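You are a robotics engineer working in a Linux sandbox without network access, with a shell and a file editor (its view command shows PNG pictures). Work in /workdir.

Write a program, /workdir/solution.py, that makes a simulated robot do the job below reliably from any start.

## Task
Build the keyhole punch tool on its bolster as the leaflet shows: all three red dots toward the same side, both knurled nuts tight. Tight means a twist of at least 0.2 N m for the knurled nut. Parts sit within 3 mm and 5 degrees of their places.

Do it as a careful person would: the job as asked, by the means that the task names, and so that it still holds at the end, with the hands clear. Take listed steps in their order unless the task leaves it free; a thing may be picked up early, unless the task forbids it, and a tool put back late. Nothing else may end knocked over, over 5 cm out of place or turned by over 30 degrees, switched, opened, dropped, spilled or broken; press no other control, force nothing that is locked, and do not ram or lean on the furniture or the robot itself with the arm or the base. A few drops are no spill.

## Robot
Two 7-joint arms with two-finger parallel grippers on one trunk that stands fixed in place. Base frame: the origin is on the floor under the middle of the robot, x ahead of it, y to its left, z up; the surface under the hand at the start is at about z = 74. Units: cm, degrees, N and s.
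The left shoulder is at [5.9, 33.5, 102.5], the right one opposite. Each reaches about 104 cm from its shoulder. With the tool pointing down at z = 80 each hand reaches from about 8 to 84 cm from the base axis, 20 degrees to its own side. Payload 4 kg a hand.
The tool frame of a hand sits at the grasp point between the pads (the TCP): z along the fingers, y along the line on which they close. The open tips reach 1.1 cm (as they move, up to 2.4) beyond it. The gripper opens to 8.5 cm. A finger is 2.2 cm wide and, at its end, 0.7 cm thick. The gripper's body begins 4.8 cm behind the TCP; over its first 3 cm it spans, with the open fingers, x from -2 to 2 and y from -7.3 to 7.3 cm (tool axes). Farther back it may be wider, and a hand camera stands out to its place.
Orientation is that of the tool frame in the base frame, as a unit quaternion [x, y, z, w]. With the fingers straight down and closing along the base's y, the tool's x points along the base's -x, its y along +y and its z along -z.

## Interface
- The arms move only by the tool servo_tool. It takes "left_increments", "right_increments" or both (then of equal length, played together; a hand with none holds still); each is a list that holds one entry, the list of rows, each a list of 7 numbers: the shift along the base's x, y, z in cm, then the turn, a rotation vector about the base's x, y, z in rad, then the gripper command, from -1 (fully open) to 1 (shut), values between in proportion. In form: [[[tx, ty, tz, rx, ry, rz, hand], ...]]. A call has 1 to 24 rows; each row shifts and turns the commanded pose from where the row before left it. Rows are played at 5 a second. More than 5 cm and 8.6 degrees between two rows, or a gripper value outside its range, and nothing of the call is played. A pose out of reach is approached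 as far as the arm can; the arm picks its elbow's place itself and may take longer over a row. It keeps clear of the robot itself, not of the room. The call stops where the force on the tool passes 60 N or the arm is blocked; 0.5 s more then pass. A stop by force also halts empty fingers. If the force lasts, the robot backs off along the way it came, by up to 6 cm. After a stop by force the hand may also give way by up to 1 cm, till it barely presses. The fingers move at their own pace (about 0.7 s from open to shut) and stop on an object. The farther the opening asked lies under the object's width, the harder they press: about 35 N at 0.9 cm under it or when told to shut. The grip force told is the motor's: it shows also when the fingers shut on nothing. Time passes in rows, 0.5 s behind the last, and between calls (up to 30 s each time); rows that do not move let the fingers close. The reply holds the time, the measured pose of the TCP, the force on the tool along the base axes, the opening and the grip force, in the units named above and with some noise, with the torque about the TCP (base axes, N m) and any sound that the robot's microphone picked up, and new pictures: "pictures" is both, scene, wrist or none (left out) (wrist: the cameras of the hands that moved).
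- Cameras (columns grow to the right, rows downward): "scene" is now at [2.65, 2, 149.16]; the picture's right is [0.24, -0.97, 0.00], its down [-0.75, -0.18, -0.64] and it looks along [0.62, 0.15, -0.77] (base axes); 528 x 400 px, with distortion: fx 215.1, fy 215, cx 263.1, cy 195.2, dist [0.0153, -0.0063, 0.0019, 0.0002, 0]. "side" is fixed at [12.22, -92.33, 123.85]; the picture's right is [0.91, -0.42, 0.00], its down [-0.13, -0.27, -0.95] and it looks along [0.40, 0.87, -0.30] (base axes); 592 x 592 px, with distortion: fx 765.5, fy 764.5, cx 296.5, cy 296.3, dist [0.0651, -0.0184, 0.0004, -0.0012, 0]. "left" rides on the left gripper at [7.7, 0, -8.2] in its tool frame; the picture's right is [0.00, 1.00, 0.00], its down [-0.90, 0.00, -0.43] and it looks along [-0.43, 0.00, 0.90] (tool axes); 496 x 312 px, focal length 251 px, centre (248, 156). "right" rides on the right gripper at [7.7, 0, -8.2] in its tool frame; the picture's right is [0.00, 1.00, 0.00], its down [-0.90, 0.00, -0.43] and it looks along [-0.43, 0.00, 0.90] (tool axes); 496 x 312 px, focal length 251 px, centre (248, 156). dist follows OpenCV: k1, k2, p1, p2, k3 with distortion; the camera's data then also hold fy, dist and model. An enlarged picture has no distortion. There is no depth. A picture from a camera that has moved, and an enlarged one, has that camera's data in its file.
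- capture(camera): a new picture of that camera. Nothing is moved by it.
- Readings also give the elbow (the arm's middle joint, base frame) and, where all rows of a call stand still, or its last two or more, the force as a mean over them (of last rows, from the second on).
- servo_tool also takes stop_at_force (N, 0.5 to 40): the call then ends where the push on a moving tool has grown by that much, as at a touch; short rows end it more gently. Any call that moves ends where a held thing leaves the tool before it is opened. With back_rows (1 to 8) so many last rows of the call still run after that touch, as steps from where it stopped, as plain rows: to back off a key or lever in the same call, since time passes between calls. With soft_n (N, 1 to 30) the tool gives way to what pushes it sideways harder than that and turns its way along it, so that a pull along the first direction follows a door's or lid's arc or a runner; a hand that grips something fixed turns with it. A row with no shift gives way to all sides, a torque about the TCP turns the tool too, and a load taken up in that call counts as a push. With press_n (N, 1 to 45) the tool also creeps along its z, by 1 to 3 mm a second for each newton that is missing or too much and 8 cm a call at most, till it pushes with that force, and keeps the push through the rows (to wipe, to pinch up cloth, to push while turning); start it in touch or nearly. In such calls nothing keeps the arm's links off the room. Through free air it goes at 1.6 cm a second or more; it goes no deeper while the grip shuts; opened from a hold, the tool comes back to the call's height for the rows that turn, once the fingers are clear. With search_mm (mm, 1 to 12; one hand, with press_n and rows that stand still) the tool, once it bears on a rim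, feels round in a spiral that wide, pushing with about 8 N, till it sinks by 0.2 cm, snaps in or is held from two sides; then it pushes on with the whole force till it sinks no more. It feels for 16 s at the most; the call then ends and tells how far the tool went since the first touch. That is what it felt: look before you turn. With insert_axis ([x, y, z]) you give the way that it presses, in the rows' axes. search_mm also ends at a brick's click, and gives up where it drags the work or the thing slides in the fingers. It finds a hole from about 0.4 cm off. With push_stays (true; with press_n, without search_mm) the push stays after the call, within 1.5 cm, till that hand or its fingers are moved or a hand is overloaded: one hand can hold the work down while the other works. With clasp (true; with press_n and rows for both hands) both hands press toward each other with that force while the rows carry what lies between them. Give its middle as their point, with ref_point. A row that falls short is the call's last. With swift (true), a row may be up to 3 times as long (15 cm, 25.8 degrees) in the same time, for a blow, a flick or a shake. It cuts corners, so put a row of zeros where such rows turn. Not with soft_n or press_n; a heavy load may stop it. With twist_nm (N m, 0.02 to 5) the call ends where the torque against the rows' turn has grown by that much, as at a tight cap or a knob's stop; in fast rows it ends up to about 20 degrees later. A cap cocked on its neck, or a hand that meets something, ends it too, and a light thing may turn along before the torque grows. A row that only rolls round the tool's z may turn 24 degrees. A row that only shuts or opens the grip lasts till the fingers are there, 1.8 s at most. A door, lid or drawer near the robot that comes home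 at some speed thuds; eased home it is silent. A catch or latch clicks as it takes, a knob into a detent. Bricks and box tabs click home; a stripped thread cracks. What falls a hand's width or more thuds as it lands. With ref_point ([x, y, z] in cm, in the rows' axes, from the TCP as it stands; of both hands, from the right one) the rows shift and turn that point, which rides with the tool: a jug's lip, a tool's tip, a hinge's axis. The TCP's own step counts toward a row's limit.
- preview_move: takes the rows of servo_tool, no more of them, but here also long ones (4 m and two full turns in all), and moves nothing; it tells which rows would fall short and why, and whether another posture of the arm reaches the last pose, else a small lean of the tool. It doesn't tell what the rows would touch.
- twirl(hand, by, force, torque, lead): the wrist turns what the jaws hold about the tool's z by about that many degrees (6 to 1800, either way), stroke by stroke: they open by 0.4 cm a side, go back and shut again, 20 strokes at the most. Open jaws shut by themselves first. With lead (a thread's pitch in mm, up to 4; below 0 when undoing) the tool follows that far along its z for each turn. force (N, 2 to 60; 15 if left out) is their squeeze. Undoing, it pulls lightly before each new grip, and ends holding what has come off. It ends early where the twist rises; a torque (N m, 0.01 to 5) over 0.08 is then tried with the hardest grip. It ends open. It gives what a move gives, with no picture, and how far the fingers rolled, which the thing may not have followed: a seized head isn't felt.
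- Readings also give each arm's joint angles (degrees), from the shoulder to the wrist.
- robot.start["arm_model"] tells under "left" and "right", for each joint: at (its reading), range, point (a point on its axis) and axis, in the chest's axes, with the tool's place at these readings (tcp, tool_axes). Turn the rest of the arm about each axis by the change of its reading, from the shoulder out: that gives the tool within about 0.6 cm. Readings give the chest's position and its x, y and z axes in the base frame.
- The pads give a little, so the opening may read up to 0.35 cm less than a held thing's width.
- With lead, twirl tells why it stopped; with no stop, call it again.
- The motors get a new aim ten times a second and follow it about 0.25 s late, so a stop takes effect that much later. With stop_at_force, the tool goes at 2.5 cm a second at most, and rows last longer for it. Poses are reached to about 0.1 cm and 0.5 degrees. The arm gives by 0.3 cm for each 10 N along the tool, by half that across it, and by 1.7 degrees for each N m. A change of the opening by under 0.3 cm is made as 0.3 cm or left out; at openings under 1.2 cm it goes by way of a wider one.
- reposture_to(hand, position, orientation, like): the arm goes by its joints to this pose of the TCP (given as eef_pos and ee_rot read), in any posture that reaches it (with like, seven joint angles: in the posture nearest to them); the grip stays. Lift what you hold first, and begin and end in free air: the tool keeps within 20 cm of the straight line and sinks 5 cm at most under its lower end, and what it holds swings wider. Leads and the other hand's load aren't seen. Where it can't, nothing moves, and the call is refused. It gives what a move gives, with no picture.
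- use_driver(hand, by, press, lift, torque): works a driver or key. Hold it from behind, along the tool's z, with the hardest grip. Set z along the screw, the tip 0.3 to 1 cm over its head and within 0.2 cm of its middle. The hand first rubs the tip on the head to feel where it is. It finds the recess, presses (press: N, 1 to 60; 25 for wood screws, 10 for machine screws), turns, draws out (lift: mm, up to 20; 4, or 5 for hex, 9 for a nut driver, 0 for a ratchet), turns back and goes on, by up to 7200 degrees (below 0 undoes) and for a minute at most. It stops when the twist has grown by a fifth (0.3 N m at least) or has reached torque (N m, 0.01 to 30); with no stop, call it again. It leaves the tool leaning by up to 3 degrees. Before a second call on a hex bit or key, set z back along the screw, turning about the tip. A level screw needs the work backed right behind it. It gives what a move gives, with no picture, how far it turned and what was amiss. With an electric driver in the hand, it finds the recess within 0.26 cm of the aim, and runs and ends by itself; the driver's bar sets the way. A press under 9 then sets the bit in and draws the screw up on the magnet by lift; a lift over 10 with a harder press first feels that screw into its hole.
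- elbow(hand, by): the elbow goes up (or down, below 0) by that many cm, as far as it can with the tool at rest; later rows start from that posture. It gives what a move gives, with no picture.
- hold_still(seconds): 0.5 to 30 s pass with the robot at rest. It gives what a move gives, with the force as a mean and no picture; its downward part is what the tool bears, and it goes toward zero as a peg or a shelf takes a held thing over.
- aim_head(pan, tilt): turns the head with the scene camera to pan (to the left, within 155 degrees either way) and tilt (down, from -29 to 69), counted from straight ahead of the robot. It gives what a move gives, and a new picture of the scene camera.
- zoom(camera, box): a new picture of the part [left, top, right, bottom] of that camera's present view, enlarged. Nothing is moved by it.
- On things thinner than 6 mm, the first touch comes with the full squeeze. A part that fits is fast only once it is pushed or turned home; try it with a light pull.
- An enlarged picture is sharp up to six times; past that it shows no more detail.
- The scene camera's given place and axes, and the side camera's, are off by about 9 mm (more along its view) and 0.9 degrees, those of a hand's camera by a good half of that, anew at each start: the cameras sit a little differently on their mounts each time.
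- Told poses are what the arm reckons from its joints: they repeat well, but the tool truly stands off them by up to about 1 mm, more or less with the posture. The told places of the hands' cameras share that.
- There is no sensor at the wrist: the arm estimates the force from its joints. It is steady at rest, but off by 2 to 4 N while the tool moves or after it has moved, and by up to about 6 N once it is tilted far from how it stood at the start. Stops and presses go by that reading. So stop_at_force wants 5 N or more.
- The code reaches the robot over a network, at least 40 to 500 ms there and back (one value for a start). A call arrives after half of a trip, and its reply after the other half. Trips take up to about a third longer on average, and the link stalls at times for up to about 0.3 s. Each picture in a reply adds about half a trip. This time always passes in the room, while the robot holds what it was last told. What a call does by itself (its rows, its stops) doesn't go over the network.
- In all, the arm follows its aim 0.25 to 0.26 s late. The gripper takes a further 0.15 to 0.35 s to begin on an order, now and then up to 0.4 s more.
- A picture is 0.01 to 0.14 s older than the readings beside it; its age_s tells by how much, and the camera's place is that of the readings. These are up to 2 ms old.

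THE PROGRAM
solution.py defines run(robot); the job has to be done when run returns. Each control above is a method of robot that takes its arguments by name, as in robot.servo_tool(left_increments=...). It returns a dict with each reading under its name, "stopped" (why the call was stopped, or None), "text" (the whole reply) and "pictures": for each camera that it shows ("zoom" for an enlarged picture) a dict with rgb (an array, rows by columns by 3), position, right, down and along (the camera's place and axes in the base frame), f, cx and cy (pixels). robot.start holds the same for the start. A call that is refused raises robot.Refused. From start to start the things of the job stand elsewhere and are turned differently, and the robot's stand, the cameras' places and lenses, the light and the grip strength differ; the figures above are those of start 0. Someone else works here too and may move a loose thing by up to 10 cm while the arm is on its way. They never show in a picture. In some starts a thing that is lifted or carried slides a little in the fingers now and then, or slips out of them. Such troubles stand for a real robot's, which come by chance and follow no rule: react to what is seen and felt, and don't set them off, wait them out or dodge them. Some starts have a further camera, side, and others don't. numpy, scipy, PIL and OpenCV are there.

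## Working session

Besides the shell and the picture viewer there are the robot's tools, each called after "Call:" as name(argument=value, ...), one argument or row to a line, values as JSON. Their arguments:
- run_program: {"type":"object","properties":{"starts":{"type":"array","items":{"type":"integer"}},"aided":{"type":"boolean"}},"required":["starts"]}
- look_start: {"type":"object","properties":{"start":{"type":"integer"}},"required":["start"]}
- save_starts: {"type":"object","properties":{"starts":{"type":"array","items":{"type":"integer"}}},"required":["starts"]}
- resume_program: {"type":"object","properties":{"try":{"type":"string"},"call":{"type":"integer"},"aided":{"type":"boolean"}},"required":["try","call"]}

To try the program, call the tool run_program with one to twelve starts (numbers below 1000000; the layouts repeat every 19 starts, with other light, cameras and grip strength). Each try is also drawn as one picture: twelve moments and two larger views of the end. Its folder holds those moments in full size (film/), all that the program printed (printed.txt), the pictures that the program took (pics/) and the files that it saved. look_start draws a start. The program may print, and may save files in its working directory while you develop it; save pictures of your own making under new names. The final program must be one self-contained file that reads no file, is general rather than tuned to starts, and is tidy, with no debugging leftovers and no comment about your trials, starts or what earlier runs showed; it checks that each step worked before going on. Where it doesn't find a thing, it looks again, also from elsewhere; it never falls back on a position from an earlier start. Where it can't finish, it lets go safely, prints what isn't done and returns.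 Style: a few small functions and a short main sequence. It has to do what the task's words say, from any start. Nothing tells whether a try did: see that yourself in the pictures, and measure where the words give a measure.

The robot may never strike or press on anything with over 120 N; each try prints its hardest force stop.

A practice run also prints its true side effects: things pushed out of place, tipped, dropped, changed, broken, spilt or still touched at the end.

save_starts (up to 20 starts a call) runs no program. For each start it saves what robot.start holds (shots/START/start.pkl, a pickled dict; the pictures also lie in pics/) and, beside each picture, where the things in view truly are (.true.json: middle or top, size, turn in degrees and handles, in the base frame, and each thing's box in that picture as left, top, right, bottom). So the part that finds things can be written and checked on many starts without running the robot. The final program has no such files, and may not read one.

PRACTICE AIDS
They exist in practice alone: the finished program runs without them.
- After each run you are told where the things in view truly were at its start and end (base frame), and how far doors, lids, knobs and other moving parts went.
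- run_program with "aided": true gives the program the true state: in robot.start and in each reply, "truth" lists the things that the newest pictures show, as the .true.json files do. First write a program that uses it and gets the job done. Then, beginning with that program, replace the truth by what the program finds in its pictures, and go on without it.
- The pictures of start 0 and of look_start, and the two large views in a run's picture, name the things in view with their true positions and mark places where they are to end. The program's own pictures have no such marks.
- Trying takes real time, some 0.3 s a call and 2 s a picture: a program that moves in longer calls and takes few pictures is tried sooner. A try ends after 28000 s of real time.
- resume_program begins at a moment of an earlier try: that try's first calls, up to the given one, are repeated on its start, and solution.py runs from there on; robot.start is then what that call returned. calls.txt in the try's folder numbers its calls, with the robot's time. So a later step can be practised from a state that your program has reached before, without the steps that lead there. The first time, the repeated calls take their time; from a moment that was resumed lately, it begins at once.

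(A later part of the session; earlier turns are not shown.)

View /workdir/pics/m.png

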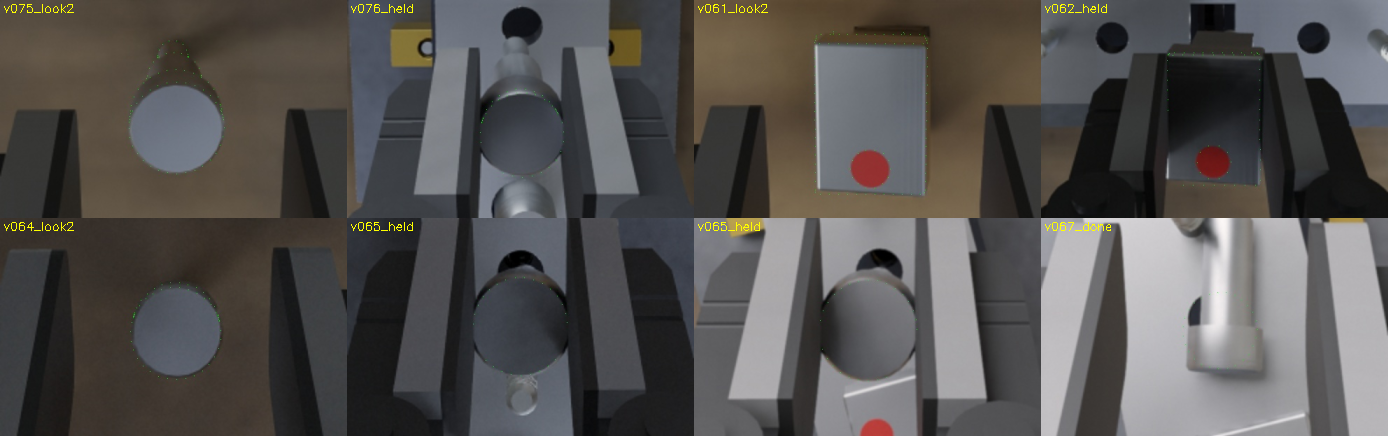

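```bash
cd /workdir && ls && wc -l src/*.py dev/*.py && cat build.sh && cat src/a_geom.py src/b_parts.py
```

```text
all_truth.txt
build.sh
ctx.sh
dev
exp_head.py
hs.py
lib.py
m1.pkl
m1.py
m2.pkl
m2.py
m3.py
m4.py
meas.py
mont.py
mosaic.py
pics
runs
s1.py
s2.py
s3.py
s4.py
s5.py
shots
showlog.sh
solution.py
src
start0
t1.py
t2.py
t3.py
t4.py
t5.py
t6.py
t7.py
  179 src/a_geom.py
  121 src/b_parts.py
  219 src/c_vision.py
  150 src/d_arm.py
   84 src/e_plan.py
  177 src/f_survey.py
  271 src/g_steps.py
   26 dev/e1.py
   43 dev/e2.py
   20 dev/e3.py
   47 dev/log.py
   12 dev/survey_only.py
 1349 total
#!/bin/bash
# build.sh [dev files...]
cd /workdir; cat src/*.py "$@" > solution.py; python3 -c "import ast;ast.parse(open('solution.py').read())"
"""Builds the keyhole punch tool on its bolster, step by step as the leaflet shows.

Lengths are in cm and angles in degrees. A pose is a 4x4 matrix in the base frame. Parts are found
by laying the edges of their models over the pictures, on the bench and again in the fingers.
"""
import itertools
from contextlib import suppress
from dataclasses import dataclass, replace
from functools import cached_property, lru_cache, partial

import cv2
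import numpy as np
from scipy import fft, ndimage
from scipy.optimize import least_squares
from scipy.spatial.transform import Rotation

# ---------------------------------------------------------------- poses

X, Y, Z = np.eye(3)


def shift(x=0.0, y=0.0, z=0.0):
    pose = np.eye(4)
    pose[:3, 3] = x, y, z
    return pose


def turn(axis, degrees):
    pose = np.eye(4)
    pose[:3, :3] = cv2.Rodrigues(np.radians(degrees) * np.asarray(axis, float))[0]
    return pose


def frame(axes, origin):
    pose = shift(*origin)
    pose[:3, :3] = axes
    return pose


def nudge(step):
    """The pose for a small step: a shift and a rotation vector."""
    return shift(*step[:3]) @ turn(step[3:], 1)


def inverse(pose):
    return frame(pose[:3, :3].T, -pose[:3, :3].T @ pose[:3, 3])


def apply(pose, points):
    return np.asarray(points) @ pose[:3, :3].T + pose[:3, 3]


def above(pose, height):
    return shift(z=height) @ pose


def upright(pose):
    return pose[2, 2] > 0.9


def length(vectors):
    return np.linalg.norm(vectors, axis=-1)


def unit(vectors):
    return vectors / np.maximum(length(vectors), 1e-9)[..., None]


def rotation_between(a, b):
    return Rotation.from_matrix(b[:3, :3] @ a[:3, :3].T).as_rotvec(degrees=True)


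def bearing(vector):
    return np.degrees(np.arctan2(vector[1], vector[0]))


def wrapped(degrees):
    return (degrees + 180) % 360 - 180


# ---------------------------------------------------------------- shapes


def segment(a, b, gap):
    """Rows of a point and a direction along a straight edge."""
    a, b = np.asarray(a, float), np.asarray(b, float)
    count = max(1, int(length(b - a) / gap))
    points = a + (np.arange(count)[:, None] + 0.5) / count * (b - a)
    return np.hstack([points, np.tile(unit(b - a), (count, 1))])


def slab(start, way, low, high):
    """Where rays enter and leave the space between two parallel planes."""
    way = np.where(abs(way) < 1e-9, 1e-9, way)
    a, b = (low - start) / way, (high - start) / way
    return np.minimum(a, b), np.maximum(a, b)


@dataclass
class Box:
    """An upright block; without height it is a rectangle drawn on a face."""
    dx: float
    dy: float
    z0: float
    z1: float
    x: float = 0.0
    y: float = 0.0

    def edges(self, eye, gap):
        corners = [(self.x + i * self.dx / 2, self.y + j * self.dy / 2)
                   for i, j in ((-1, -1), (1, -1), (1, 1), (-1, 1))]
        lines = [((*corners[i - 1], z), (*corners[i], z)) for i in range(4) for z in sorted({self.z0, self.z1})]
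        lines += [((*c, self.z0), (*c, self.z1)) for c in corners if self.z1 > self.z0]
        return np.vstack([segment(a, b, gap) for a, b in lines])

    def crossing(self, start, way, grow):
        half = np.array([self.dx, self.dy]) / 2 + grow
        enter, leave = slab(start[:, :2] - (self.x, self.y), way[:, :2], -half, half)
        return enter.max(1), leave.min(1)

    def side_gap(self, points):
        over = abs(points[..., :2] - (self.x, self.y)) - (self.dx / 2, self.dy / 2)
        return length(np.maximum(over, 0)) + np.minimum(over.max(-1), 0)


@dataclass
class Rod:
    """An upright cylinder; without height it is a circle drawn on a face."""
    diameter: float
    z0: float
    z1: float
    x: float = 0.0
    y: float = 0.0

    def edges(self, eye, gap):
        radius, middle = self.diameter / 2, np.array([self.x, self.y, 0])
        angle = np.linspace(0, 2 * np.pi, max(10, int(np.pi * self.diameter / gap)), endpoint=False)
        out = np.stack([np.cos(angle), np.sin(angle), 0 * angle], 1)
        rows = [np.hstack([middle + radius * out + z * Z, np.cross(Z, out)]) for z in sorted({self.z0, self.z1})]
        toward = (eye - middle) * (1, 1, 0)
        if self.z1 > self.z0 and length(toward) > 1.2 * radius:
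            for sign in (-1, 1):
                spread = sign * np.degrees(np.arccos(radius / length(toward)))
                foot = middle + radius * apply(turn(Z, spread), unit(toward))
                rows.append(segment(foot + self.z0 * Z, foot + self.z1 * Z, gap))
        return np.vstack(rows)

    def crossing(self, start, way, grow):
        start, way = start[:, :2] - (self.x, self.y), way[:, :2]
        a, b = np.maximum((way ** 2).sum(1), 1e-9), (start * way).sum(1)
        square = b * b - a * ((start ** 2).sum(1) - (self.diameter / 2 + grow) ** 2)
        root = np.sign(square) * np.sqrt(abs(square))
        return (-b - root) / a, (-b + root) / a

    def side_gap(self, points):
        return length(points[..., :2] - (self.x, self.y)) - self.diameter / 2


def hidden(points, eye, solids, pose, grow):
    """Which points lie behind or in the solids, as seen from the eye."""
    start = apply(inverse(pose), points)
    way = apply(inverse(pose), eye) - start
    behind = np.zeros(len(points), bool)
    for solid in solids:
        enter, leave = solid.crossing(start, way, grow)
        low, high = slab(start[:, 2], way[:, 2], solid.z0 - grow, solid.z1 + grow)
        behind |= np.maximum(np.maximum(enter, low), 0) < np.minimum(np.minimum(leave, high), 1)
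    return behind


def gap_to(points, solids, pose):
    """How far each point is from the solids; below zero inside."""
    local = apply(inverse(pose), points)
    gaps = []
    for solid in solids:
        side, rise = solid.side_gap(local), np.maximum(solid.z0 - local[..., 2], local[..., 2] - solid.z1)
        gaps.append(np.hypot(np.maximum(side, 0), np.maximum(rise, 0)) + np.minimum(np.maximum(side, rise), 0))
    return np.min(gaps, 0)


# ---------------------------------------------------------------- the kit

BENCH = 74.0
BOTH = (-1, 1)
ROUND = 0


def circles(diameter, z, xs=(0,), ys=(0,)):
    return [Rod(diameter, z, z, x, y) for x in xs for y in ys]


def pair(offset):
    return -offset, offset


@dataclass(eq=False)
class Kind:
    """The model of a part, with its origin in the middle of its foot."""
    name: str
    solids: list
    marks: list
    face: float          # height of the top face by which it is recognised
    period: int          # the turn after which it looks the same again
    colour: str = "grey"
    dot: float = 0.0     # y of its red dot

    @cached_property
    def height(self):
        return max(shape.z1 for shape in self.solids + self.marks)

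    @cached_property
    def hull(self):
        return np.vstack([solid.edges(100 * X, 0.7)[:, :3] for solid in self.solids])

    @cached_property
    def radius(self):
        return length(self.hull[:, :2]).max()


@dataclass(eq=False)
class Thing:
    kind: Kind
    pose: np.ndarray
    fitted: bool = False

    @property
    def place(self):
        return self.pose[:3, 3]


PINS = [Rod(0.6, 2.8, 3.58, x, y) for x in pair(5.2) for y in pair(2.8)]
BOLSTER = Kind("bolster", [Box(22, 11, 0, 2.8)] + PINS,
               [Box(2.63, 3.43, 2.8, 2.8)] + circles(2.22, 2.8, pair(3.2)) + circles(1.6, 2.8, pair(8.2))
               + circles(1.0, 2.8, ys=[-4.2]), 2.8, 360, dot=-4.2)
TRAY = Kind("tray", [Box(23.2, 21.6, 0, 2.8)],
            [Box(1.5, 2.3, 2.8, 2.8, 2.9, 7.2)] + circles(1.08, 2.8, [8.7], [0, 7.2]), 2.8, 360)
LEAFLET = Kind("leaflet", [Box(42.4, 30.3, -12, 0.3, 0, 15.15)], [], 0.3, 360)
LEAFLET_SLOPE = 60
KEY_DIE = Kind("keyhole die", [Box(2.6, 3.4, 0, 2.2)],
               circles(0.56, 2.2, ys=[-1.3]) + circles(0.7, 2.2, ys=[0.3]) + [Box(0.35, 0.84, 2.2, 2.2, 0, -0.42)],
               2.2, 360, dot=-1.3)
ROUND_DIE = Kind("round die", [Rod(2.18, 0.15, 2.18)], circles(0.64, 2.2), 2.2, ROUND)
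GUIDE = Kind("stock guide", [Box(1.2, 8, 0, 1.1)], circles(0.64, 1.1, ys=pair(2.8)), 1.1, 180, "brass")
PILLAR = Kind("guide pillar", [Rod(1.6, 0.3, 9.05)], circles(1.2, 9.4), 9.4, ROUND)
STRIPPER = Kind("stripper plate", [Box(20, 5.2, 0, 0.8)],
                [Box(0.97, 1.96, 0.8, 0.8)] + circles(1.64, 0.8, pair(8.2)) + circles(0.74, 0.8, pair(3.2)), 0.8, 180)
SPRING = Kind("die spring", [Rod(2.77, 0, 3)], circles(1.76, 3), 3, ROUND, "blue")
PUNCH_PLATE = Kind("punch plate", [Box(20, 4.4, 0, 0.9)] + [Rod(0.6, 0.9, 3.75, x) for x in pair(5.2)],
                   [Box(1.42, 2.22, 0.9, 0.9)] + circles(1.64, 0.9, pair(8.2)) + circles(1.0, 0.9, pair(3.2))
                   + circles(0.4, 3.9, pair(5.2)), 0.9, 180)
KEY_PUNCH = Kind("keyhole punch", [Box(1.97, 2.76, 4.2, 5), Box(1.4, 2.2, 1.96, 4.2), Rod(0.66, 0, 1.96, 0, 0.3),
                                   Box(0.3, 0.9, 0, 1.96, 0, -0.37)], circles(0.72, 5, ys=[-0.9]), 5, 360, dot=-0.9)
ROUND_PUNCH = Kind("round punch", [Rod(1.47, 4.2, 5), Rod(1, 1.96, 4.2), Rod(0.6, 0, 1.96)], [], 5, ROUND)
SHANK_PLATE = Kind("shank plate", [Box(12.8, 4.4, 0, 0.8), Rod(2.46, 0.8, 3.67)],
                   circles(0.7, 0.8, pair(5.2)) + circles(2.24, 3.8), 0.8, 180)
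NUT = Kind("knurled nut", [Rod(2.44, 0.15, 1.28)], circles(0.68, 1.3), 1.3, ROUND)



@dataclass
class Hold:
    """Where the fingers take a part: its width there, the height of their tips and the turn of their closing line."""
    width: float
    z: float
    yaw: float = 0.0
    x: float = 0.0
    y: float = 0.0


HOLDS = {
    KEY_DIE: [Hold(3.4, 1.5), Hold(2.6, 1.5, 90)],
    ROUND_DIE: [Hold(2.2, 1.5)],
    GUIDE: [Hold(1.2, 0.2, 90, y=y) for y in pair(2.6)],
    PILLAR: [Hold(1.6, 6.8)],
    STRIPPER: [Hold(5.2, 0.15)],
    SPRING: [Hold(2.8, 1.0)],
    PUNCH_PLATE: [Hold(4.4, 0.15)],
    KEY_PUNCH: [Hold(2.8, 4.28), Hold(2.0, 4.28, 90)],
    ROUND_PUNCH: [Hold(1.5, 4.28)],
    SHANK_PLATE: [Hold(4.4, 0.15)] + [Hold(2.46, 1.8, yaw) for yaw in range(0, 180, 45)],
    NUT: [Hold(2.46, 0.35)],
}


@dataclass
class Seat:
    """A part's place on the bolster, and how far it slides into or over others to get there."""
    kind: Kind
    x: float
    z: float
    depth: float


THREAD, PITCH = 0.45, 0.1
STEPS = [Seat(kind, x, z, depth) for kind, xs, z, depth in (
    (KEY_DIE, [0], 1.4, 1.4), (ROUND_DIE, pair(3.2), 1.4, 1.4), (GUIDE, pair(5.2), 2.8, 0.92),
    (PILLAR, pair(8.2), 0.4, 2.4), (STRIPPER, [0], 3.9, 5.9), (SPRING, pair(8.2), 4.7, 5.1),
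    (PUNCH_PLATE, [0], 7.7, 2.1), (KEY_PUNCH, [0], 4.4, 4.2), (ROUND_PUNCH, pair(3.2), 4.4, 4.2),
    (SHANK_PLATE, [0], 9.4, 2.2), (NUT, pair(5.2), 10.2 + THREAD, 1.4 - THREAD)) for x in xs]
TRAY_HOLES = {PILLAR: [(-8.7, 7.2), (-2.9, 7.2)], KEY_PUNCH: [(2.9, 7.2)], ROUND_PUNCH: [(8.7, 0), (8.7, 7.2)]}
```

```bash
cd /workdir && cat src/c_vision.py src/d_arm.py
```

```text
# ---------------------------------------------------------------- seeing


def slopes(image, blur):
    smooth = cv2.GaussianBlur(image, (0, 0), blur)
    return cv2.Sobel(smooth, cv2.CV_32F, 1, 0, scale=1 / 8), cv2.Sobel(smooth, cv2.CV_32F, 0, 1, scale=1 / 8)


def sample(image, pixels):
    return cv2.remap(image, pixels.astype(np.float32), None, cv2.INTER_LINEAR, borderMode=cv2.BORDER_REPLICATE)


class View:
    """A picture with its camera's pose, as told and as corrected, and what may stand in its way."""

    def __init__(self, picture, told, error, blinds=(), shrink=1):
        self.told, self.pose, self.blinds = told, told @ error, list(blinds)
        image = picture["rgb"].astype(np.float32) / 255
        image = cv2.resize(image, None, fx=1 / shrink, fy=1 / shrink, interpolation=cv2.INTER_AREA)
        self.focal, self.centre = picture["f"] / shrink, np.array([picture["cx"], picture["cy"]]) / shrink - 0.5
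        self.lab = cv2.cvtColor(image, cv2.COLOR_RGB2Lab) * np.float32([1, 1.5, 1.5])
        self.size = np.array(self.lab.shape[1::-1])
        self.slopes = slopes(self.lab, 0.9)
        self.grain = max(0.12, np.percentile(np.hypot(*map(length, self.slopes)), 30))

    @property
    def eye(self):
        return self.pose[:3, 3]

    def project(self, points, camera=None):
        local = apply(inverse(self.pose if camera is None else camera), points)
        return local[..., :2] / np.maximum(local[..., 2:], 1e-3) * self.focal + self.centre

    def margin(self, pixels):
        return np.minimum(pixels, self.size - 1 - pixels).min(-1)

    def scale(self, point):
        """Pixels per cm at this point."""
        return self.focal / max(1.0, apply(inverse(self.pose), point)[2])

    def sees(self, points, others=()):
        seen = self.margin(self.project(points)) > 3
        for thing in self.blinds + list(others):
            seen[seen] = ~hidden(points[seen], self.eye, thing.kind.solids, thing.pose, 0.04)
        return seen

    def colours(self, points):
        return sample(self.lab, self.project(points)[None])[0] / (1, 1.5, 1.5)


def outline(kind, pose, eye, gap):
    """The model's edges that face the eye, in the model's frame."""
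    local = apply(inverse(pose), eye)
    edges = np.vstack([shape.edges(local, gap) for shape in kind.solids + kind.marks])
    return edges[~hidden(edges[:, :3], local, kind.solids, np.eye(4), -0.01)]


def edge_map(views, centre, cells, cell):
    """The edges seen on a level plane, as complex numbers at twice their normal's angle."""
    steps = (np.arange(cells) - cells // 2) * cell
    grid = centre + np.stack([*np.meshgrid(steps, steps), np.zeros((cells, cells))], -1)
    edges, best = np.zeros((cells, cells), np.complex64), np.full((cells, cells), 2.0)
    for view in views:
        pixels = view.project(grid)
        margin = view.margin(pixels)
        if not (margin > best).any():
            continue
        span = max(1.0, view.scale(centre) * cell)
        gx, gy = slopes(sample(cv2.GaussianBlur(view.lab, (0, 0), 0.4 * span), pixels), 0.9)
        slope = gx + 1j * gy
        value = (slope ** 2).sum(-1) / ((abs(slope) ** 2).sum(-1) + (2.5 * view.grain) ** 2)
        edges[margin > best] = value[margin > best]
        best = np.maximum(best, margin)
    return edges


def scan(views, kind, pose, radius, turns, cell, count=1):
    """The likeliest poses of a part that is shifted by up to radius and turned by up to turns from pose."""
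    eye = views[0].eye
    middle = apply(pose, kind.height / 2 * Z)
    level = apply(pose, kind.face * Z)[2] if upright(pose) else apply(pose, kind.hull)[:, 2].max() - 0.4
    centre = np.array([*middle[:2], level])
    band = 1.5 * cell * (eye[2] - level) / radius
    cells = cv2.getOptimalDFTSize(int(2 * (radius + kind.radius + min(band, kind.height) + 0.5) / cell)
                                  + int((not upright(pose)) * kind.height / cell))
    spectrum = fft.fft2(edge_map(views, centre, cells, cell))
    period = kind.period if abs(pose[2, 2]) > 0.9 else 360
    turns = min(turns, period / 2)
    extent = length((apply(pose, kind.hull) - centre)[:, :2]).max()
    half = int(np.radians(turns) * extent / cell / 2 + 0.5)
    poses = [shift(*centre) @ turn(Z, angle) @ shift(*-centre) @ pose
             for angle in np.arange(-half, half + 1) * turns / (half + 0.5)]
    best, which = np.full((cells, cells), -1.0, np.float32), np.zeros((cells, cells), int)
    for index, turned in enumerate(poses):
        edges = outline(kind, turned, eye, cell)
        edges = edges[abs(apply(turned, edges[:, :3])[:, 2] - level) < band]
        rays = apply(turned, [edges[:, :3], edges[:, :3] + 0.01 * edges[:, 3:]]) - eye
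        spots, ahead = ((eye + rays * (level - eye[2]) / rays[..., 2:] - centre) / cell) @ [1, 1j, 0]
        stencil = np.zeros((cells, cells), np.complex64)
        np.add.at(stencil, (np.rint(spots.imag).astype(int) % cells, np.rint(spots.real).astype(int) % cells),
                  -np.exp(2j * np.angle(ahead - spots)) / max(1, len(spots)))
        match = fft.ifft2(spectrum * fft.fft2(stencil).conj()).real
        which[match > best] = index
        best = np.maximum(best, match)
    rows, columns = np.nonzero(best == ndimage.maximum_filter(best, 7))
    offsets = (np.stack([columns, rows], 1) - cells // 2) * cell
    order = [i for i in np.argsort(-best[rows, columns]) if abs(offsets[i]).max() <= radius]
    return [shift(*offsets[i]) @ poses[which[rows[i], columns[i]]] for i in order[:count]]


class Trace:
    """The edges of a picture that lie within reach (pixels) of each visible point of a model's outline."""

    def __init__(self, view, camera, kind, pose, others, reach):
        self.view = view
        pose = view.pose @ inverse(camera) @ pose
        edges = outline(kind, pose, view.eye, max(3 / view.scale(pose[:3, 3]), kind.radius / 50))
        edges = edges[view.sees(apply(pose, edges[:, :3]), others)]
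        self.points = edges[:, :3]
        self.pixels = view.project(apply(pose, self.points))
        along = unit(view.project(apply(pose, self.points + 0.01 * edges[:, 3:])) - self.pixels)
        self.normals = along[:, ::-1] * (1, -1)
        steps = np.arange(-reach - 1.0, reach + 2.0)
        strength = np.zeros((len(edges), len(steps)))
        if len(edges):
            gx, gy = (sample(g, self.pixels[:, None] + steps[:, None] * self.normals[:, None]) for g in view.slopes)
            across, lengthwise = (length(gx * d[:, :1, None] + gy * d[:, 1:, None]) for d in (self.normals, along))
            strength = np.sqrt(np.maximum(across ** 2 - 2 * lengthwise ** 2, 0)) / view.grain
        a, b, c = strength[:, :-2], strength[:, 1:-1], strength[:, 2:]
        self.offsets = steps[1:-1] + np.clip(0.5 * (a - c) / np.minimum(a - 2 * b + c, -1e-6), -0.5, 0.5)
        self.strength = b * ((b >= a) & (b > c))

    def moved(self, camera, pose):
        return ((self.view.project(apply(pose, self.points), camera) - self.pixels) * self.normals).sum(1)


def fit(sights, spread, reaches=(6, 3), others=()):
    """Finds the step, expected within spread, for which the models of sights(step) lie best on the pictures.

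    sights gives (view, camera pose, kind, pose) for each. Also returns the share of the edges that were found.
    """
    spread = np.asarray(spread, float)
    step, found = np.zeros(len(spread)), 0.0
    for reach in reaches:
        traces = [Trace(*sight, others, reach) for sight in sights(step)]
        offsets, strength = (np.vstack([getattr(t, name) for t in traces]) for name in ("offsets", "strength"))
        if len(offsets) < 12:
            return step, 0.0
        effect = np.array([np.concatenate([t.moved(s[1], s[3]) for t, s in zip(traces, sights(step + probe))])
                           for probe in 1e-4 * np.eye(len(step))]).T / 1e-4
        change, rows = np.zeros(len(step)), np.arange(len(offsets))
        trust = strength ** 2 / (strength ** 2 + 6)
        worth = np.concatenate([np.full(len(t.points), 15 / max(30, len(t.points))) for t in traces])
        for slack in np.geomspace(0.8 * reach, 1.2, 8):
            closeness = 1 / (1 + ((offsets - (effect @ change)[:, None]) / slack) ** 2)
            chosen = rows, np.argmax(trust * strength ** 0.3 * closeness, 1)
            weight = (trust * closeness ** 2)[chosen] * worth
            normal = effect.T @ (effect * weight[:, None]) + np.diag(spread ** -2)
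            change = np.linalg.solve(normal, effect.T @ (weight * offsets[chosen]) - step / spread ** 2)
        step = step + change
        found = (trust * closeness)[chosen].mean()
    return step, found


def refine(views, kind, pose, spread, reaches=(6, 3), others=(), pivot=None):
    """Fits one part's pose. spread gives the likely shifts and turns in the frame pivot."""
    pivot = shift(*pose[:3, 3]) if pivot is None else pivot
    rest = inverse(pivot) @ pose
    step, found = fit(lambda s: [(v, v.pose, kind, pivot @ nudge(s) @ rest) for v in views], spread, reaches, others)
    return pivot @ nudge(step) @ rest, found


def colour_at(views, points, others=()):
    """The typical colour (L, a, b) of those points that are in sight, or None."""
    shown = [(view, points[view.sees(points, others)]) for view in views]
    colours = [view.colours(seen) for view, seen in shown if len(seen)]
    return np.median(np.vstack(colours), 0) if colours else None


def redness(views, kind, pose, others=()):
    """How much redder the place of the part's dot is than the place opposite; 0 if they are out of sight."""
    spot = np.array([[0, 0, 0], [0.1, 0, 0], [-0.1, 0, 0], [0, 0.1, 0], [0, -0.1, 0]])
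    here, there = (colour_at(views, apply(pose, spot + (0, y, kind.face)), others) for y in (kind.dot, -kind.dot))
    return (0 if here is None else here[1]) - (0 if there is None else there[1])


def colour_fits(views, kind, pose, others):
    hull = apply(pose, kind.hull)
    top = hull[abs(hull[:, 2] - apply(pose, kind.face * Z)[2]) < 0.4] if upright(pose) else hull
    colour = colour_at(views, top + 0.3 * (top.mean(0) - top), others)
    low, high = {"grey": (-20, 8.5), "brass": (14, 99), "blue": (-99, -8)}[kind.colour]
    return colour is not None and low < colour[2] < high


def rough_matches(views, kind, rest, radius):
    """Poses within radius of the pose rest in which the part might be."""
    cell = max(np.clip(0.08 * np.sqrt(kind.radius), 0.1, 0.3), 0.9 / views[0].scale(rest[:3, 3]))
    if kind.height > 4 * kind.radius and upright(rest) and radius > 4:
        offsets = np.linspace(3.5 - radius, radius - 3.5, int(np.ceil(radius / 3.5)))
        poses = []
        for patch in (shift(x, y) @ rest for x in offsets for y in offsets):
            near = [v for v in views if v.margin(v.project(apply(patch, kind.face * Z))) > -25]
            poses += scan(near, kind, patch, 3.6, 180, cell, 3) if near else []
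    else:
        poses = scan(views, kind, rest, radius, 180, cell, 6 + int(radius / kind.radius))
    return poses + [pose @ turn(Z, 180) for pose in poses if kind.dot]


def judge(views, kind, pose, others, reaches=(5, 3), spread=(1, 1, 0.05, 0.2, 0.2, 5)):
    """Fits a part that rests near pose. Returns its pose and, from 0 to 1, how well its edges and its dot agree."""
    pose, share = refine(views, kind, pose, spread, reaches, others)
    if kind.dot and upright(pose):
        share *= np.interp(redness(views, kind, pose, others), [-10, 12], [0.3, 1])
    return pose, share


def best_of(matches):
    return max(matches, key=lambda match: match[1])

# ---------------------------------------------------------------- arms

DOWN = turn(Y, 180)
CAMERA_MOUNT = shift(7.68, 0, -8.12) @ turn(Y, -25.47) @ turn(Z, 90)
FULL_OPENING = 8.54
WRIST_BACK = 31.0
ARM_REACH = 72.0


class Trouble(Exception):
    """A step did not work out."""


def tip_reach(opening):
    """How far the finger tips stand out beyond the TCP."""
    return np.interp(opening, [0, 1.3, 2.6, 4.3, 5.6, 7, 8.5], [2.36, 2.39, 2.34, 2.18, 1.96, 1.62, 1.08])


@lru_cache(maxsize=None)
def gripper(opening, whole=True):
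    """The model of a whole hand with its camera, or of its fingers alone, in the tool frame."""
    tip = tip_reach(opening)
    sections = (2.2, 0, 0.75, tip - 3.8, tip), (1.6, 0.75, 1.4, tip - 3.8, tip - 0.55), (3.9, -0.4, 3.8, -4.8, tip - 3.8)
    fingers = [Box(wide, outer - inner, back, front, 0, side * (opening + inner + outer) / 2)
               for side in BOTH for wide, inner, outer, back, front in sections]
    body = [Box(4, 14.6, -7.8, -4.8), Rod(9, -31, -7.8), Box(16.6, 4, -12.5, -7.4, 2.5)]
    return Kind("hand", fingers + body * whole, [], 0, 360)


def zoom_box(picture_size, pixels):
    """The box, of the picture's shape and within it, that holds the pixels."""
    low, high = np.clip([pixels.min(0), pixels.max(0)], 0, picture_size)
    half = picture_size / 2 * np.clip(((high - low) / picture_size).max(), 1 / 6, 0.98)
    middle = np.clip((low + high) / 2, half + 1, picture_size - half - 1)
    return np.r_[middle - half, middle + half].tolist()


def told_camera(picture):
    axes = np.transpose([picture["right"], picture["down"], picture["along"]])
    return frame(Rotation.from_matrix(axes).as_matrix(), picture["position"])


def wrist_of(pose):
    return pose[:3, 3] - WRIST_BACK * pose[:3, 2]


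def lean_and_yaw(pose):
    """Splits a tool pose into its lean from the plumb line, as a rotation vector, and its turn about it."""
    axis = np.cross(-Z, pose[:3, 2])
    lean = unit(axis) * np.degrees(np.arctan2(length(axis), -pose[2, 2]))
    return lean, bearing(-(turn(lean, -1) @ pose)[:3, 0])


def eased(rows):
    """Shares of a way of so many rows at full speed, with a soft start and end."""
    count = int(np.ceil(rows)) + 2
    speed = np.minimum(1, np.minimum(np.arange(count) + 1, np.arange(count)[::-1] + 0.5) / 2.5)
    if speed.sum() < rows:
        return eased(rows + 1)
    return np.cumsum(speed) / speed.sum()


def line(start, goal, pace=2.5):
    """Poses on the straight way to a near goal, up to pace cm apart."""
    way, spin = (goal - start)[:3, 3], rotation_between(start, goal)
    return [frame((turn(spin, share) @ start)[:3, :3], start[:3, 3] + share * way)
            for share in eased(max(length(way) / pace, length(spin) / 8))]


class Arm:
    def __init__(self, robot, side):
        self.robot, self.side = robot, side
        self.shoulder = np.add(robot.start["chest position"], robot.start["arm_model"][side]["point"][1])
        self.lens = View(robot.start["pictures"][side], np.eye(4), np.eye(4))
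        self.camera_error = np.eye(4)
        self.read(robot.start)
        self.aim, self.opening = self.pose, FULL_OPENING
        self.load = None  # what the fingers hold, as a thing in the tool frame

    def read(self, reply):
        axes = Rotation.from_quat(reply[self.side + "_ee_rot"]).as_matrix()
        self.pose = frame(axes, reply[self.side + "_eef_pos"])
        self.force = np.array(reply[self.side + "_contact_force"])
        self.torque = np.array(reply[self.side + "_ft_torque"])
        self.width = reply[self.side + "_grip_width"]
        self.joints = reply[self.side + "_joint angles"]

    def roll(self, pose):
        """The wrist's turn for this pose; it cannot pass through 0 or 360."""
        return (lean_and_yaw(pose)[1] - bearing(wrist_of(pose) - self.shoulder)) % 360

    def play(self, poses, **options):
        """Leads the tool through the poses; tells whether it was stopped on the way."""
        grip = float(np.clip(1 - 2 * self.opening / FULL_OPENING, -1, 1))
        for first in range(0, len(poses), 24):
            way = [self.aim] + poses[first:first + 24]
            rows = [[*(b - a)[:3, 3].tolist(), *np.radians(rotation_between(a, b)).tolist(), grip]
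                    for a, b in zip(way, way[1:])]
            reply = self.robot.servo_tool(**{self.side + "_increments": [rows]}, **options)
            self.read(reply)
            self.aim = way[-1]
            stopped = reply["stopped"] or "out of reach" in reply["text"]
            if stopped or "press_n" in options:
                self.aim = self.pose
            if self.load and (self.width < self.opening + 0.25 or "left the tool" in str(stopped)):
                name, self.load = self.load.kind.name, None
                raise Trouble(f"the {name} slipped out of the fingers")
            if stopped:
                return True
        return False

    def move(self, goal, pace=2.5, **options):
        return self.play(line(self.aim, goal, pace) + [goal] * 2, **options)

    def grip(self, opening):
        self.opening = opening
        self.play([self.aim] * 3)

    def look(self, points, margin=0.5):
        """An enlarged picture of the points from this hand's camera."""
        around = np.vstack([points + margin * way for way in (X, -X, Y, -Y)])
        pixels = self.lens.project(around, self.pose @ CAMERA_MOUNT @ self.camera_error)
        picture = self.robot.zoom(camera=self.side, box=zoom_box(self.lens.size, pixels))["pictures"]["zoom"]
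        self.aim = self.pose = frame((told_camera(picture) @ inverse(CAMERA_MOUNT))[:3, :3], self.pose[:3, 3])
        hand = Thing(gripper(round(self.width + 0.1, 1), False), self.pose)
        return View(picture, self.pose @ CAMERA_MOUNT, self.camera_error, [hand], 1 + (picture["f"] > 800))

    def sweep(self, start, goal):
        """Poses from start to goal: the wrist goes straight and rolls the way round that its joint allows."""
        a, b = (np.r_[wrist_of(p)[:2], p[2, 3], lean_and_yaw(p)[0], self.roll(p)] for p in (start, goal))
        swing = wrapped(bearing(b[:3] - self.shoulder) - bearing(a[:3] - self.shoulder))
        angle = abs(b[6] - a[6] + swing) + 0.5 * abs(swing) + length(b[3:6] - a[3:6])
        poses = []
        for share in eased(max(length((goal - start)[:3, 3]) / 4, angle / 8)):
            now = a + share * (b - a)
            pose = turn(now[3:6], 1) @ turn(Z, now[6] + bearing(now[:3] - self.shoulder)) @ DOWN
            poses.append(shift(*(now[:2] + WRIST_BACK * pose[:2, 2]), now[2]) @ pose)
        return poses

    def rest_pose(self, roll):
        out = np.sign(self.shoulder[1]) * 5
        return shift(*self.shoulder[:2], BENCH + 37) @ turn(Z, out) @ shift(38) @ turn(Z, roll) @ DOWN

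    def unwind(self):
        """Goes to rest beside the bench's work area, elbow up and wrist in the middle of its range."""
        rest = self.rest_pose(180)
        self.read(self.robot.reposture_to(hand=self.side, position=rest[:3, 3].tolist(), like=[-5, 10, 0, 85, 0, 85, 0],
                                          orientation=Rotation.from_matrix(rest[:3, :3]).as_quat().tolist()))
        self.aim = rest
```

```bash
cd /workdir && cat src/e_plan.py src/f_survey.py
```

```text
# ---------------------------------------------------------------- planning

FINGER_ROOM = 1.0
TILTS = sorted(np.arange(-60, 61, 7.5), key=abs)


@dataclass
class Plan:
    """How a part is moved: the tool's pose on the part, and the part's poses before and after."""
    cost: float
    arm: Arm
    width: float
    grasp: np.ndarray
    start: np.ndarray
    goal: np.ndarray


def gaps(kind, pose, things):
    """How far a body stays from the bench and from each thing near it."""
    hull = apply(pose, kind.hull)
    found = [hull[:, 2].min() - BENCH]
    for thing in things:
        if length(hull - thing.place).min() < np.hypot(thing.kind.radius, thing.kind.height) + 3:
            found.append(min(gap_to(hull, thing.kind.solids, thing.pose).min(),
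                             gap_to(apply(thing.pose, thing.kind.hull), kind.solids, pose).min()))
    return np.array(found)


def effort(arm, pose, width, rise, things):
    """How awkward it is to take or leave a part in this tool pose; infinite if it cannot be done."""
    stretch = [length(wrist_of(above(pose, height)) - arm.shoulder) for height in (0, rise)]
    lean, roll = length(lean_and_yaw(pose)[0]), abs(arm.roll(pose) - 180)
    if max(stretch) > ARM_REACH or min(stretch) < 25 or lean > 62 or roll > 155:
        return np.inf
    room = gaps(gripper(min(width + FINGER_ROOM, FULL_OPENING)), pose, things)
    if room.min() < 0.04:
        return np.inf
    return lean / 10 + (roll / 150) ** 2 + max(0, max(stretch) - 68) / 5 + 4 * (np.maximum(0, 0.8 - room) ** 2).sum()


def alike(kind, pose):
    """The poses in which the part looks and serves the same."""
    return [pose @ turn(Z, angle) for angle in range(0, 360, kind.period or 15)]


def grasp_pose(hold, flip, tilt):
    """The tool's pose on the part. Tilted about their closing line, the fingers take it with their lower corners."""
    side = np.sign(tilt)
    corner = shift(hold.x, hold.y, hold.z) @ turn(Z, hold.yaw + flip) @ DOWN @ shift(-side * max(0, 1.1 - abs(tilt) / 30))
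    return corner @ turn(Y, tilt) @ shift(1.1 * side, 0, -tip_reach(hold.width))


def plan_move(arms, kind, start, goal, depth, things, tilts=TILTS):
    """The easiest way for one hand to bring a part from start to goal, or None."""
    best = None
    for tilt in tilts:
        for arm, hold, flip in itertools.product(arms, HOLDS[kind], (0, 180) if kind.period else (0,)):
            grasp = grasp_pose(hold, flip, tilt)
            ends = [min(((effort(arm, pose @ grasp, hold.width, rise, things), pose) for pose in alike(kind, end)),
                        key=lambda item: item[0]) for end, rise in ((start, 8), (goal, depth + 5))]
            cost = ends[0][0] + ends[1][0]
            if cost < (best.cost if best else np.inf):
                best = Plan(cost, arm, hold.width, grasp, ends[0][1], ends[1][1])
        if best and tilt >= 0:
            break
    return best


def travel(arm, goal, things):
    """Brings the tool to goal, high enough for the hand and its load to pass over everything."""
    bodies = [Thing(gripper(round(max(arm.opening, arm.width), 1)), np.eye(4))] + [arm.load] * bool(arm.load)
    for height in np.arange(BENCH + 10, BENCH + 36, 1.5):
        up, over = (above(pose, max(0, height - pose[2, 3])) for pose in (arm.aim, goal))
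        way = arm.sweep(up, over)
        rooms = (gaps(body.kind, pose @ body.pose, things) for pose in way for body in bodies)
        if all(room[0] > 6.5 and room.min() > 1.8 for room in rooms):
            break
    if arm.play(line(arm.aim, up) + way + line(over, goal) + [goal] * 2):
        raise Trouble("the arm was held up on its way")
    if abs(arm.joints[2]) > 35:
        arm.read(arm.robot.elbow(hand=arm.side, by=20))
        arm.play([arm.aim] * 2)


# ---------------------------------------------------------------- finding things


class Cell:
    """The robot and what is known about the things on the bench."""

    def __init__(self, robot):
        self.robot = robot
        self.arms = [Arm(robot, "left"), Arm(robot, "right")]
        self.head_error = np.eye(4)
        self.bolster = self.tray = None
        self.things = []
        self.misses = []

    def besides(self, part):
        return [thing for thing in self.things if thing is not part]

    def loose(self, kind=None):
        return [t for t in self.things if t.kind in HOLDS and not t.fitted and kind in (None, t.kind)]

    def seat_pose(self, seat):
        return self.bolster.pose @ shift(seat.x, 0, seat.z)


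def make_way(cell, arm=None):
    """Sends all arms but this one to rest."""
    for other in cell.arms:
        if other is not arm and length((other.aim - other.rest_pose(180))[:3, 3]) > 3:
            travel(other, other.rest_pose(180), cell.things)


def overview(cell):
    """The head camera's whole view, and enlarged views that together cover the bench."""
    make_way(cell)
    picture = cell.robot.aim_head(pan=0, tilt=50)["pictures"]["scene"]
    whole, tiles = View(picture, told_camera(picture), cell.head_error), []
    for x, y in itertools.product((42, 80), (-40, 0, 40)):
        box = zoom_box(whole.size, whole.project([(x, y + side * 25, BENCH + 1) for side in BOTH]))
        picture = cell.robot.zoom(camera="scene", box=box)["pictures"]["zoom"]
        tiles.append(View(picture, told_camera(picture), cell.head_error))
    return whole, tiles


def find_fixture(views, kind, rest, radius):
    pose, share = best_of(judge(views, kind, pose, [], (8, 5, 3), (1, 1, 1, 1, 1, 5))
                          for pose in rough_matches(views, kind, rest, radius))
    if share < 0.35:
        raise Trouble(f"the {kind.name} is not to be seen")
    eye = views[0].eye
    place = eye + (pose[:3, 3] - eye) * (BENCH - eye[2]) / (pose[2, 3] - eye[2])
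    return Thing(kind, shift(*place) @ turn(Z, bearing(pose[:3, 0])))


def find_leaflet(view, bolster):
    """The sloping board behind the bolster."""
    guesses = (shift(*bolster.place) @ shift(x, y) @ turn(Z, -90) @ turn(X, LEAFLET_SLOPE)
               for x in range(14, 36, 4) for y in range(-16, 17, 4))
    face = Kind("page", [], [replace(LEAFLET.solids[0], z0=LEAFLET.face)], LEAFLET.face, 360)
    face.radius = LEAFLET.radius
    return Thing(LEAFLET, best_of(refine([view], face, pose, [4, 4, 0.3, 0.5, 0.5, 4], (8, 5, 3)) for pose in guesses)[0])


def calibrate_head(cell, views):
    """Corrects the head camera's pose by the bolster, which the hands have measured."""
    true = cell.bolster.pose
    seen = refine(views, BOLSTER, scan(views, BOLSTER, true, 6, 4, 0.2)[0], [1, 1, 1.5, 1, 1, 5], (8, 5, 3))[0]
    view, points, spread = views[0], BOLSTER.hull[::15], np.array([0.6, 0.6, 1, 0.6, 0.6, 0.6])
    step = least_squares(lambda s: np.r_[s / spread, np.ravel(
        view.project(apply(true, points), view.told @ nudge(s)) - view.project(apply(seen, points)))], np.zeros(6)).x
    cell.head_error = nudge(step)


def calibrate_hand(cell, arm):
    """Finds how the hand's camera sits on its mount, and the bolster's exact pose, from views all round."""
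    bolster = cell.bolster
    out = (bolster.place - arm.shoulder) * (1, 1, 0)
    spot = shift(*bolster.place) @ turn(Z, bearing(out)) @ shift(-max(0, length(out) - 67))
    views, seen = [], []
    for aside, height, roll in ((7, 22, 180), (0, 16, 60), (0, 16, 180), (0, 16, 300), (-7, 22, 180)):
        travel(arm, spot @ shift(0, aside, height) @ turn(Z, roll) @ DOWN, cell.things)
        view = arm.look(apply(bolster.pose, BOLSTER.hull), 2.5)
        pose = scan([view], BOLSTER, bolster.pose, 5, 6, 0.12)[0]
        pose, share = refine([view], BOLSTER, pose, [1, 1, 1, 1, 1, 3], (10, 6, 3), pivot=above(pose, BOLSTER.face))
        if share > 0.45:
            views.append(view)
            seen.append(apply(inverse(view.pose) @ pose, BOLSTER.hull[::15]))
    if len(views) < 3:
        raise Trouble("the hand's camera does not show the bolster")
    spread = np.array([0.5, 0.5, 0.5, 0.6, 0.6, 0.6, 3, 3, 0.01, 0.02, 0.02, 3])
    step = least_squares(lambda s: np.r_[0.2 * s / spread, np.ravel(
        [apply(v.told @ nudge(s[:6]), points) - apply(bolster.pose @ nudge(s[6:]), BOLSTER.hull[::15])
         for v, points in zip(views, seen)])], np.zeros(12)).x
    step += fit(lambda s: [(v, v.told @ nudge((step + s)[:6]), BOLSTER, bolster.pose @ nudge((step + s)[6:]))
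                           for v in views], spread, (5, 3))[0]
    arm.camera_error, bolster.pose = nudge(step[:6]), bolster.pose @ nudge(step[6:])
    if redness(views, BOLSTER, bolster.pose) < 0:
        bolster.pose = bolster.pose @ turn(Z, 180)
    log('calib', arm.side, len(views), step, bolster.place, bearing(bolster.pose[:3, 0]))  # DEV


def sockets(cell, kind):
    """The poses in which the part stands in a hole of the tray."""
    return [cell.tray.pose @ shift(x, y, 0.3) for x, y in TRAY_HOLES.get(kind, [])]


def plausible(cell, views, kind, pose):
    """Whether a part could rest there: clear of the other things, and on wood or on the bolster."""
    if not colour_fits(views, kind, pose, cell.things) or gaps(kind, pose, cell.things).min() < -0.45:
        return False
    hull = apply(pose, kind.hull)
    under = np.r_[hull.mean(0)[:2], hull[:, 2].min()]
    if any(gap_to(hull.mean(0), thing.kind.solids, thing.pose) < 0.2 for thing in cell.things):
        return False
    if under[2] > BENCH + 1:
        return any(gap_to(under - Z, base.kind.solids, base.pose) < 0 for base in (cell.tray, cell.bolster))
    ring = under + Rod(2 * kind.radius + 1, 0, 0).edges(Z, 0.3)[:, :3]
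    colour = colour_at(views, ring, cell.things + [Thing(kind, pose)])
    return colour is None or colour[2] > 4


def matches(cell, views, kind):
    """Where a part of this kind is seen, best match first."""
    rests = [(shift(58, 0, BENCH), 60, 1), (above(cell.tray.pose, TRAY.face), 12, 1 if kind.height < 3.5 else 0.8),
             (above(cell.bolster.pose, BOLSTER.face), 12, 0.7)]
    found = []
    for rest, radius, likelihood in rests:
        for pose in rough_matches(views, kind, rest, radius):
            if plausible(cell, views, kind, pose):
                pose, share = judge(views, kind, pose, cell.things)
                found.append((pose, share * likelihood))
    holes = sockets(cell, kind) + [cell.seat_pose(s) for s in STEPS if s.kind is PILLAR and kind is ROUND_PUNCH]
    for hole in holes + [hole @ turn(Z, 180) for hole in holes if kind.dot]:
        pose, share = judge(views, kind, hole, cell.things, spread=(0.2, 0.2, 0.05, 0.5, 0.5, 1))
        found.append((pose, share * (1.5 if kind is PILLAR else 1)))
    found = [(pose, share * 0.7 ** sum(length(pose[:3, 3] - spot) < 1 for spot in cell.misses)) for pose, share in found]
    return sorted(found, key=lambda match: -match[1])


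def take_stock(cell, views):
    """Looks for all parts whose places are not known."""
    for kind in (PILLAR, SPRING, KEY_DIE, NUT, ROUND_DIE, PUNCH_PLATE, STRIPPER, SHANK_PLATE, GUIDE, KEY_PUNCH, ROUND_PUNCH):
        missing = sum(seat.kind is kind for seat in STEPS) - sum(thing.kind is kind for thing in cell.things)
        for pose, share in matches(cell, views, kind) if missing else []:
            top = apply(pose, (kind.face - 0.3) * Z)
            if missing and share > 0.42 and all(gap_to(top, t.kind.solids, t.pose) > 0.4 for t in cell.things):
                cell.things.append(Thing(kind, pose))
                missing -= 1
                log('found', kind.name, pose[:3, 3], round(bearing(pose[:3, 0])), round(share, 2))  # DEV


def survey(cell):
    """Finds the fixed things, calibrates the cameras on the bolster and finds the parts."""
    for arm in cell.arms:
        arm.unwind()
    whole, tiles = overview(cell)
    cell.bolster = find_fixture(tiles, BOLSTER, shift(58, 0, BENCH), 35)
    cell.things = [cell.bolster, find_leaflet(whole, cell.bolster)]
    for arm in cell.arms:
        make_way(cell, arm)
        calibrate_hand(cell, arm)
    calibrate_head(cell, tiles)
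    whole, tiles = overview(cell)
    cell.tray = find_fixture(tiles, TRAY, shift(58, 0, BENCH), 50)
    cell.things = [cell.bolster, cell.tray, find_leaflet(whole, cell.bolster)]
    take_stock(cell, tiles)


def look_again(cell):
    """Forgets the parts that have left their places and looks for them."""
    tiles = overview(cell)[1]
    for part in cell.loose():
        pose, share = refine(tiles, part.kind, part.pose, (0.2, 0.2, 0.05, 0.2, 0.2, 1), (3,), cell.besides(part))
        if share < 0.3:
            cell.things.remove(part)
    take_stock(cell, tiles)
```

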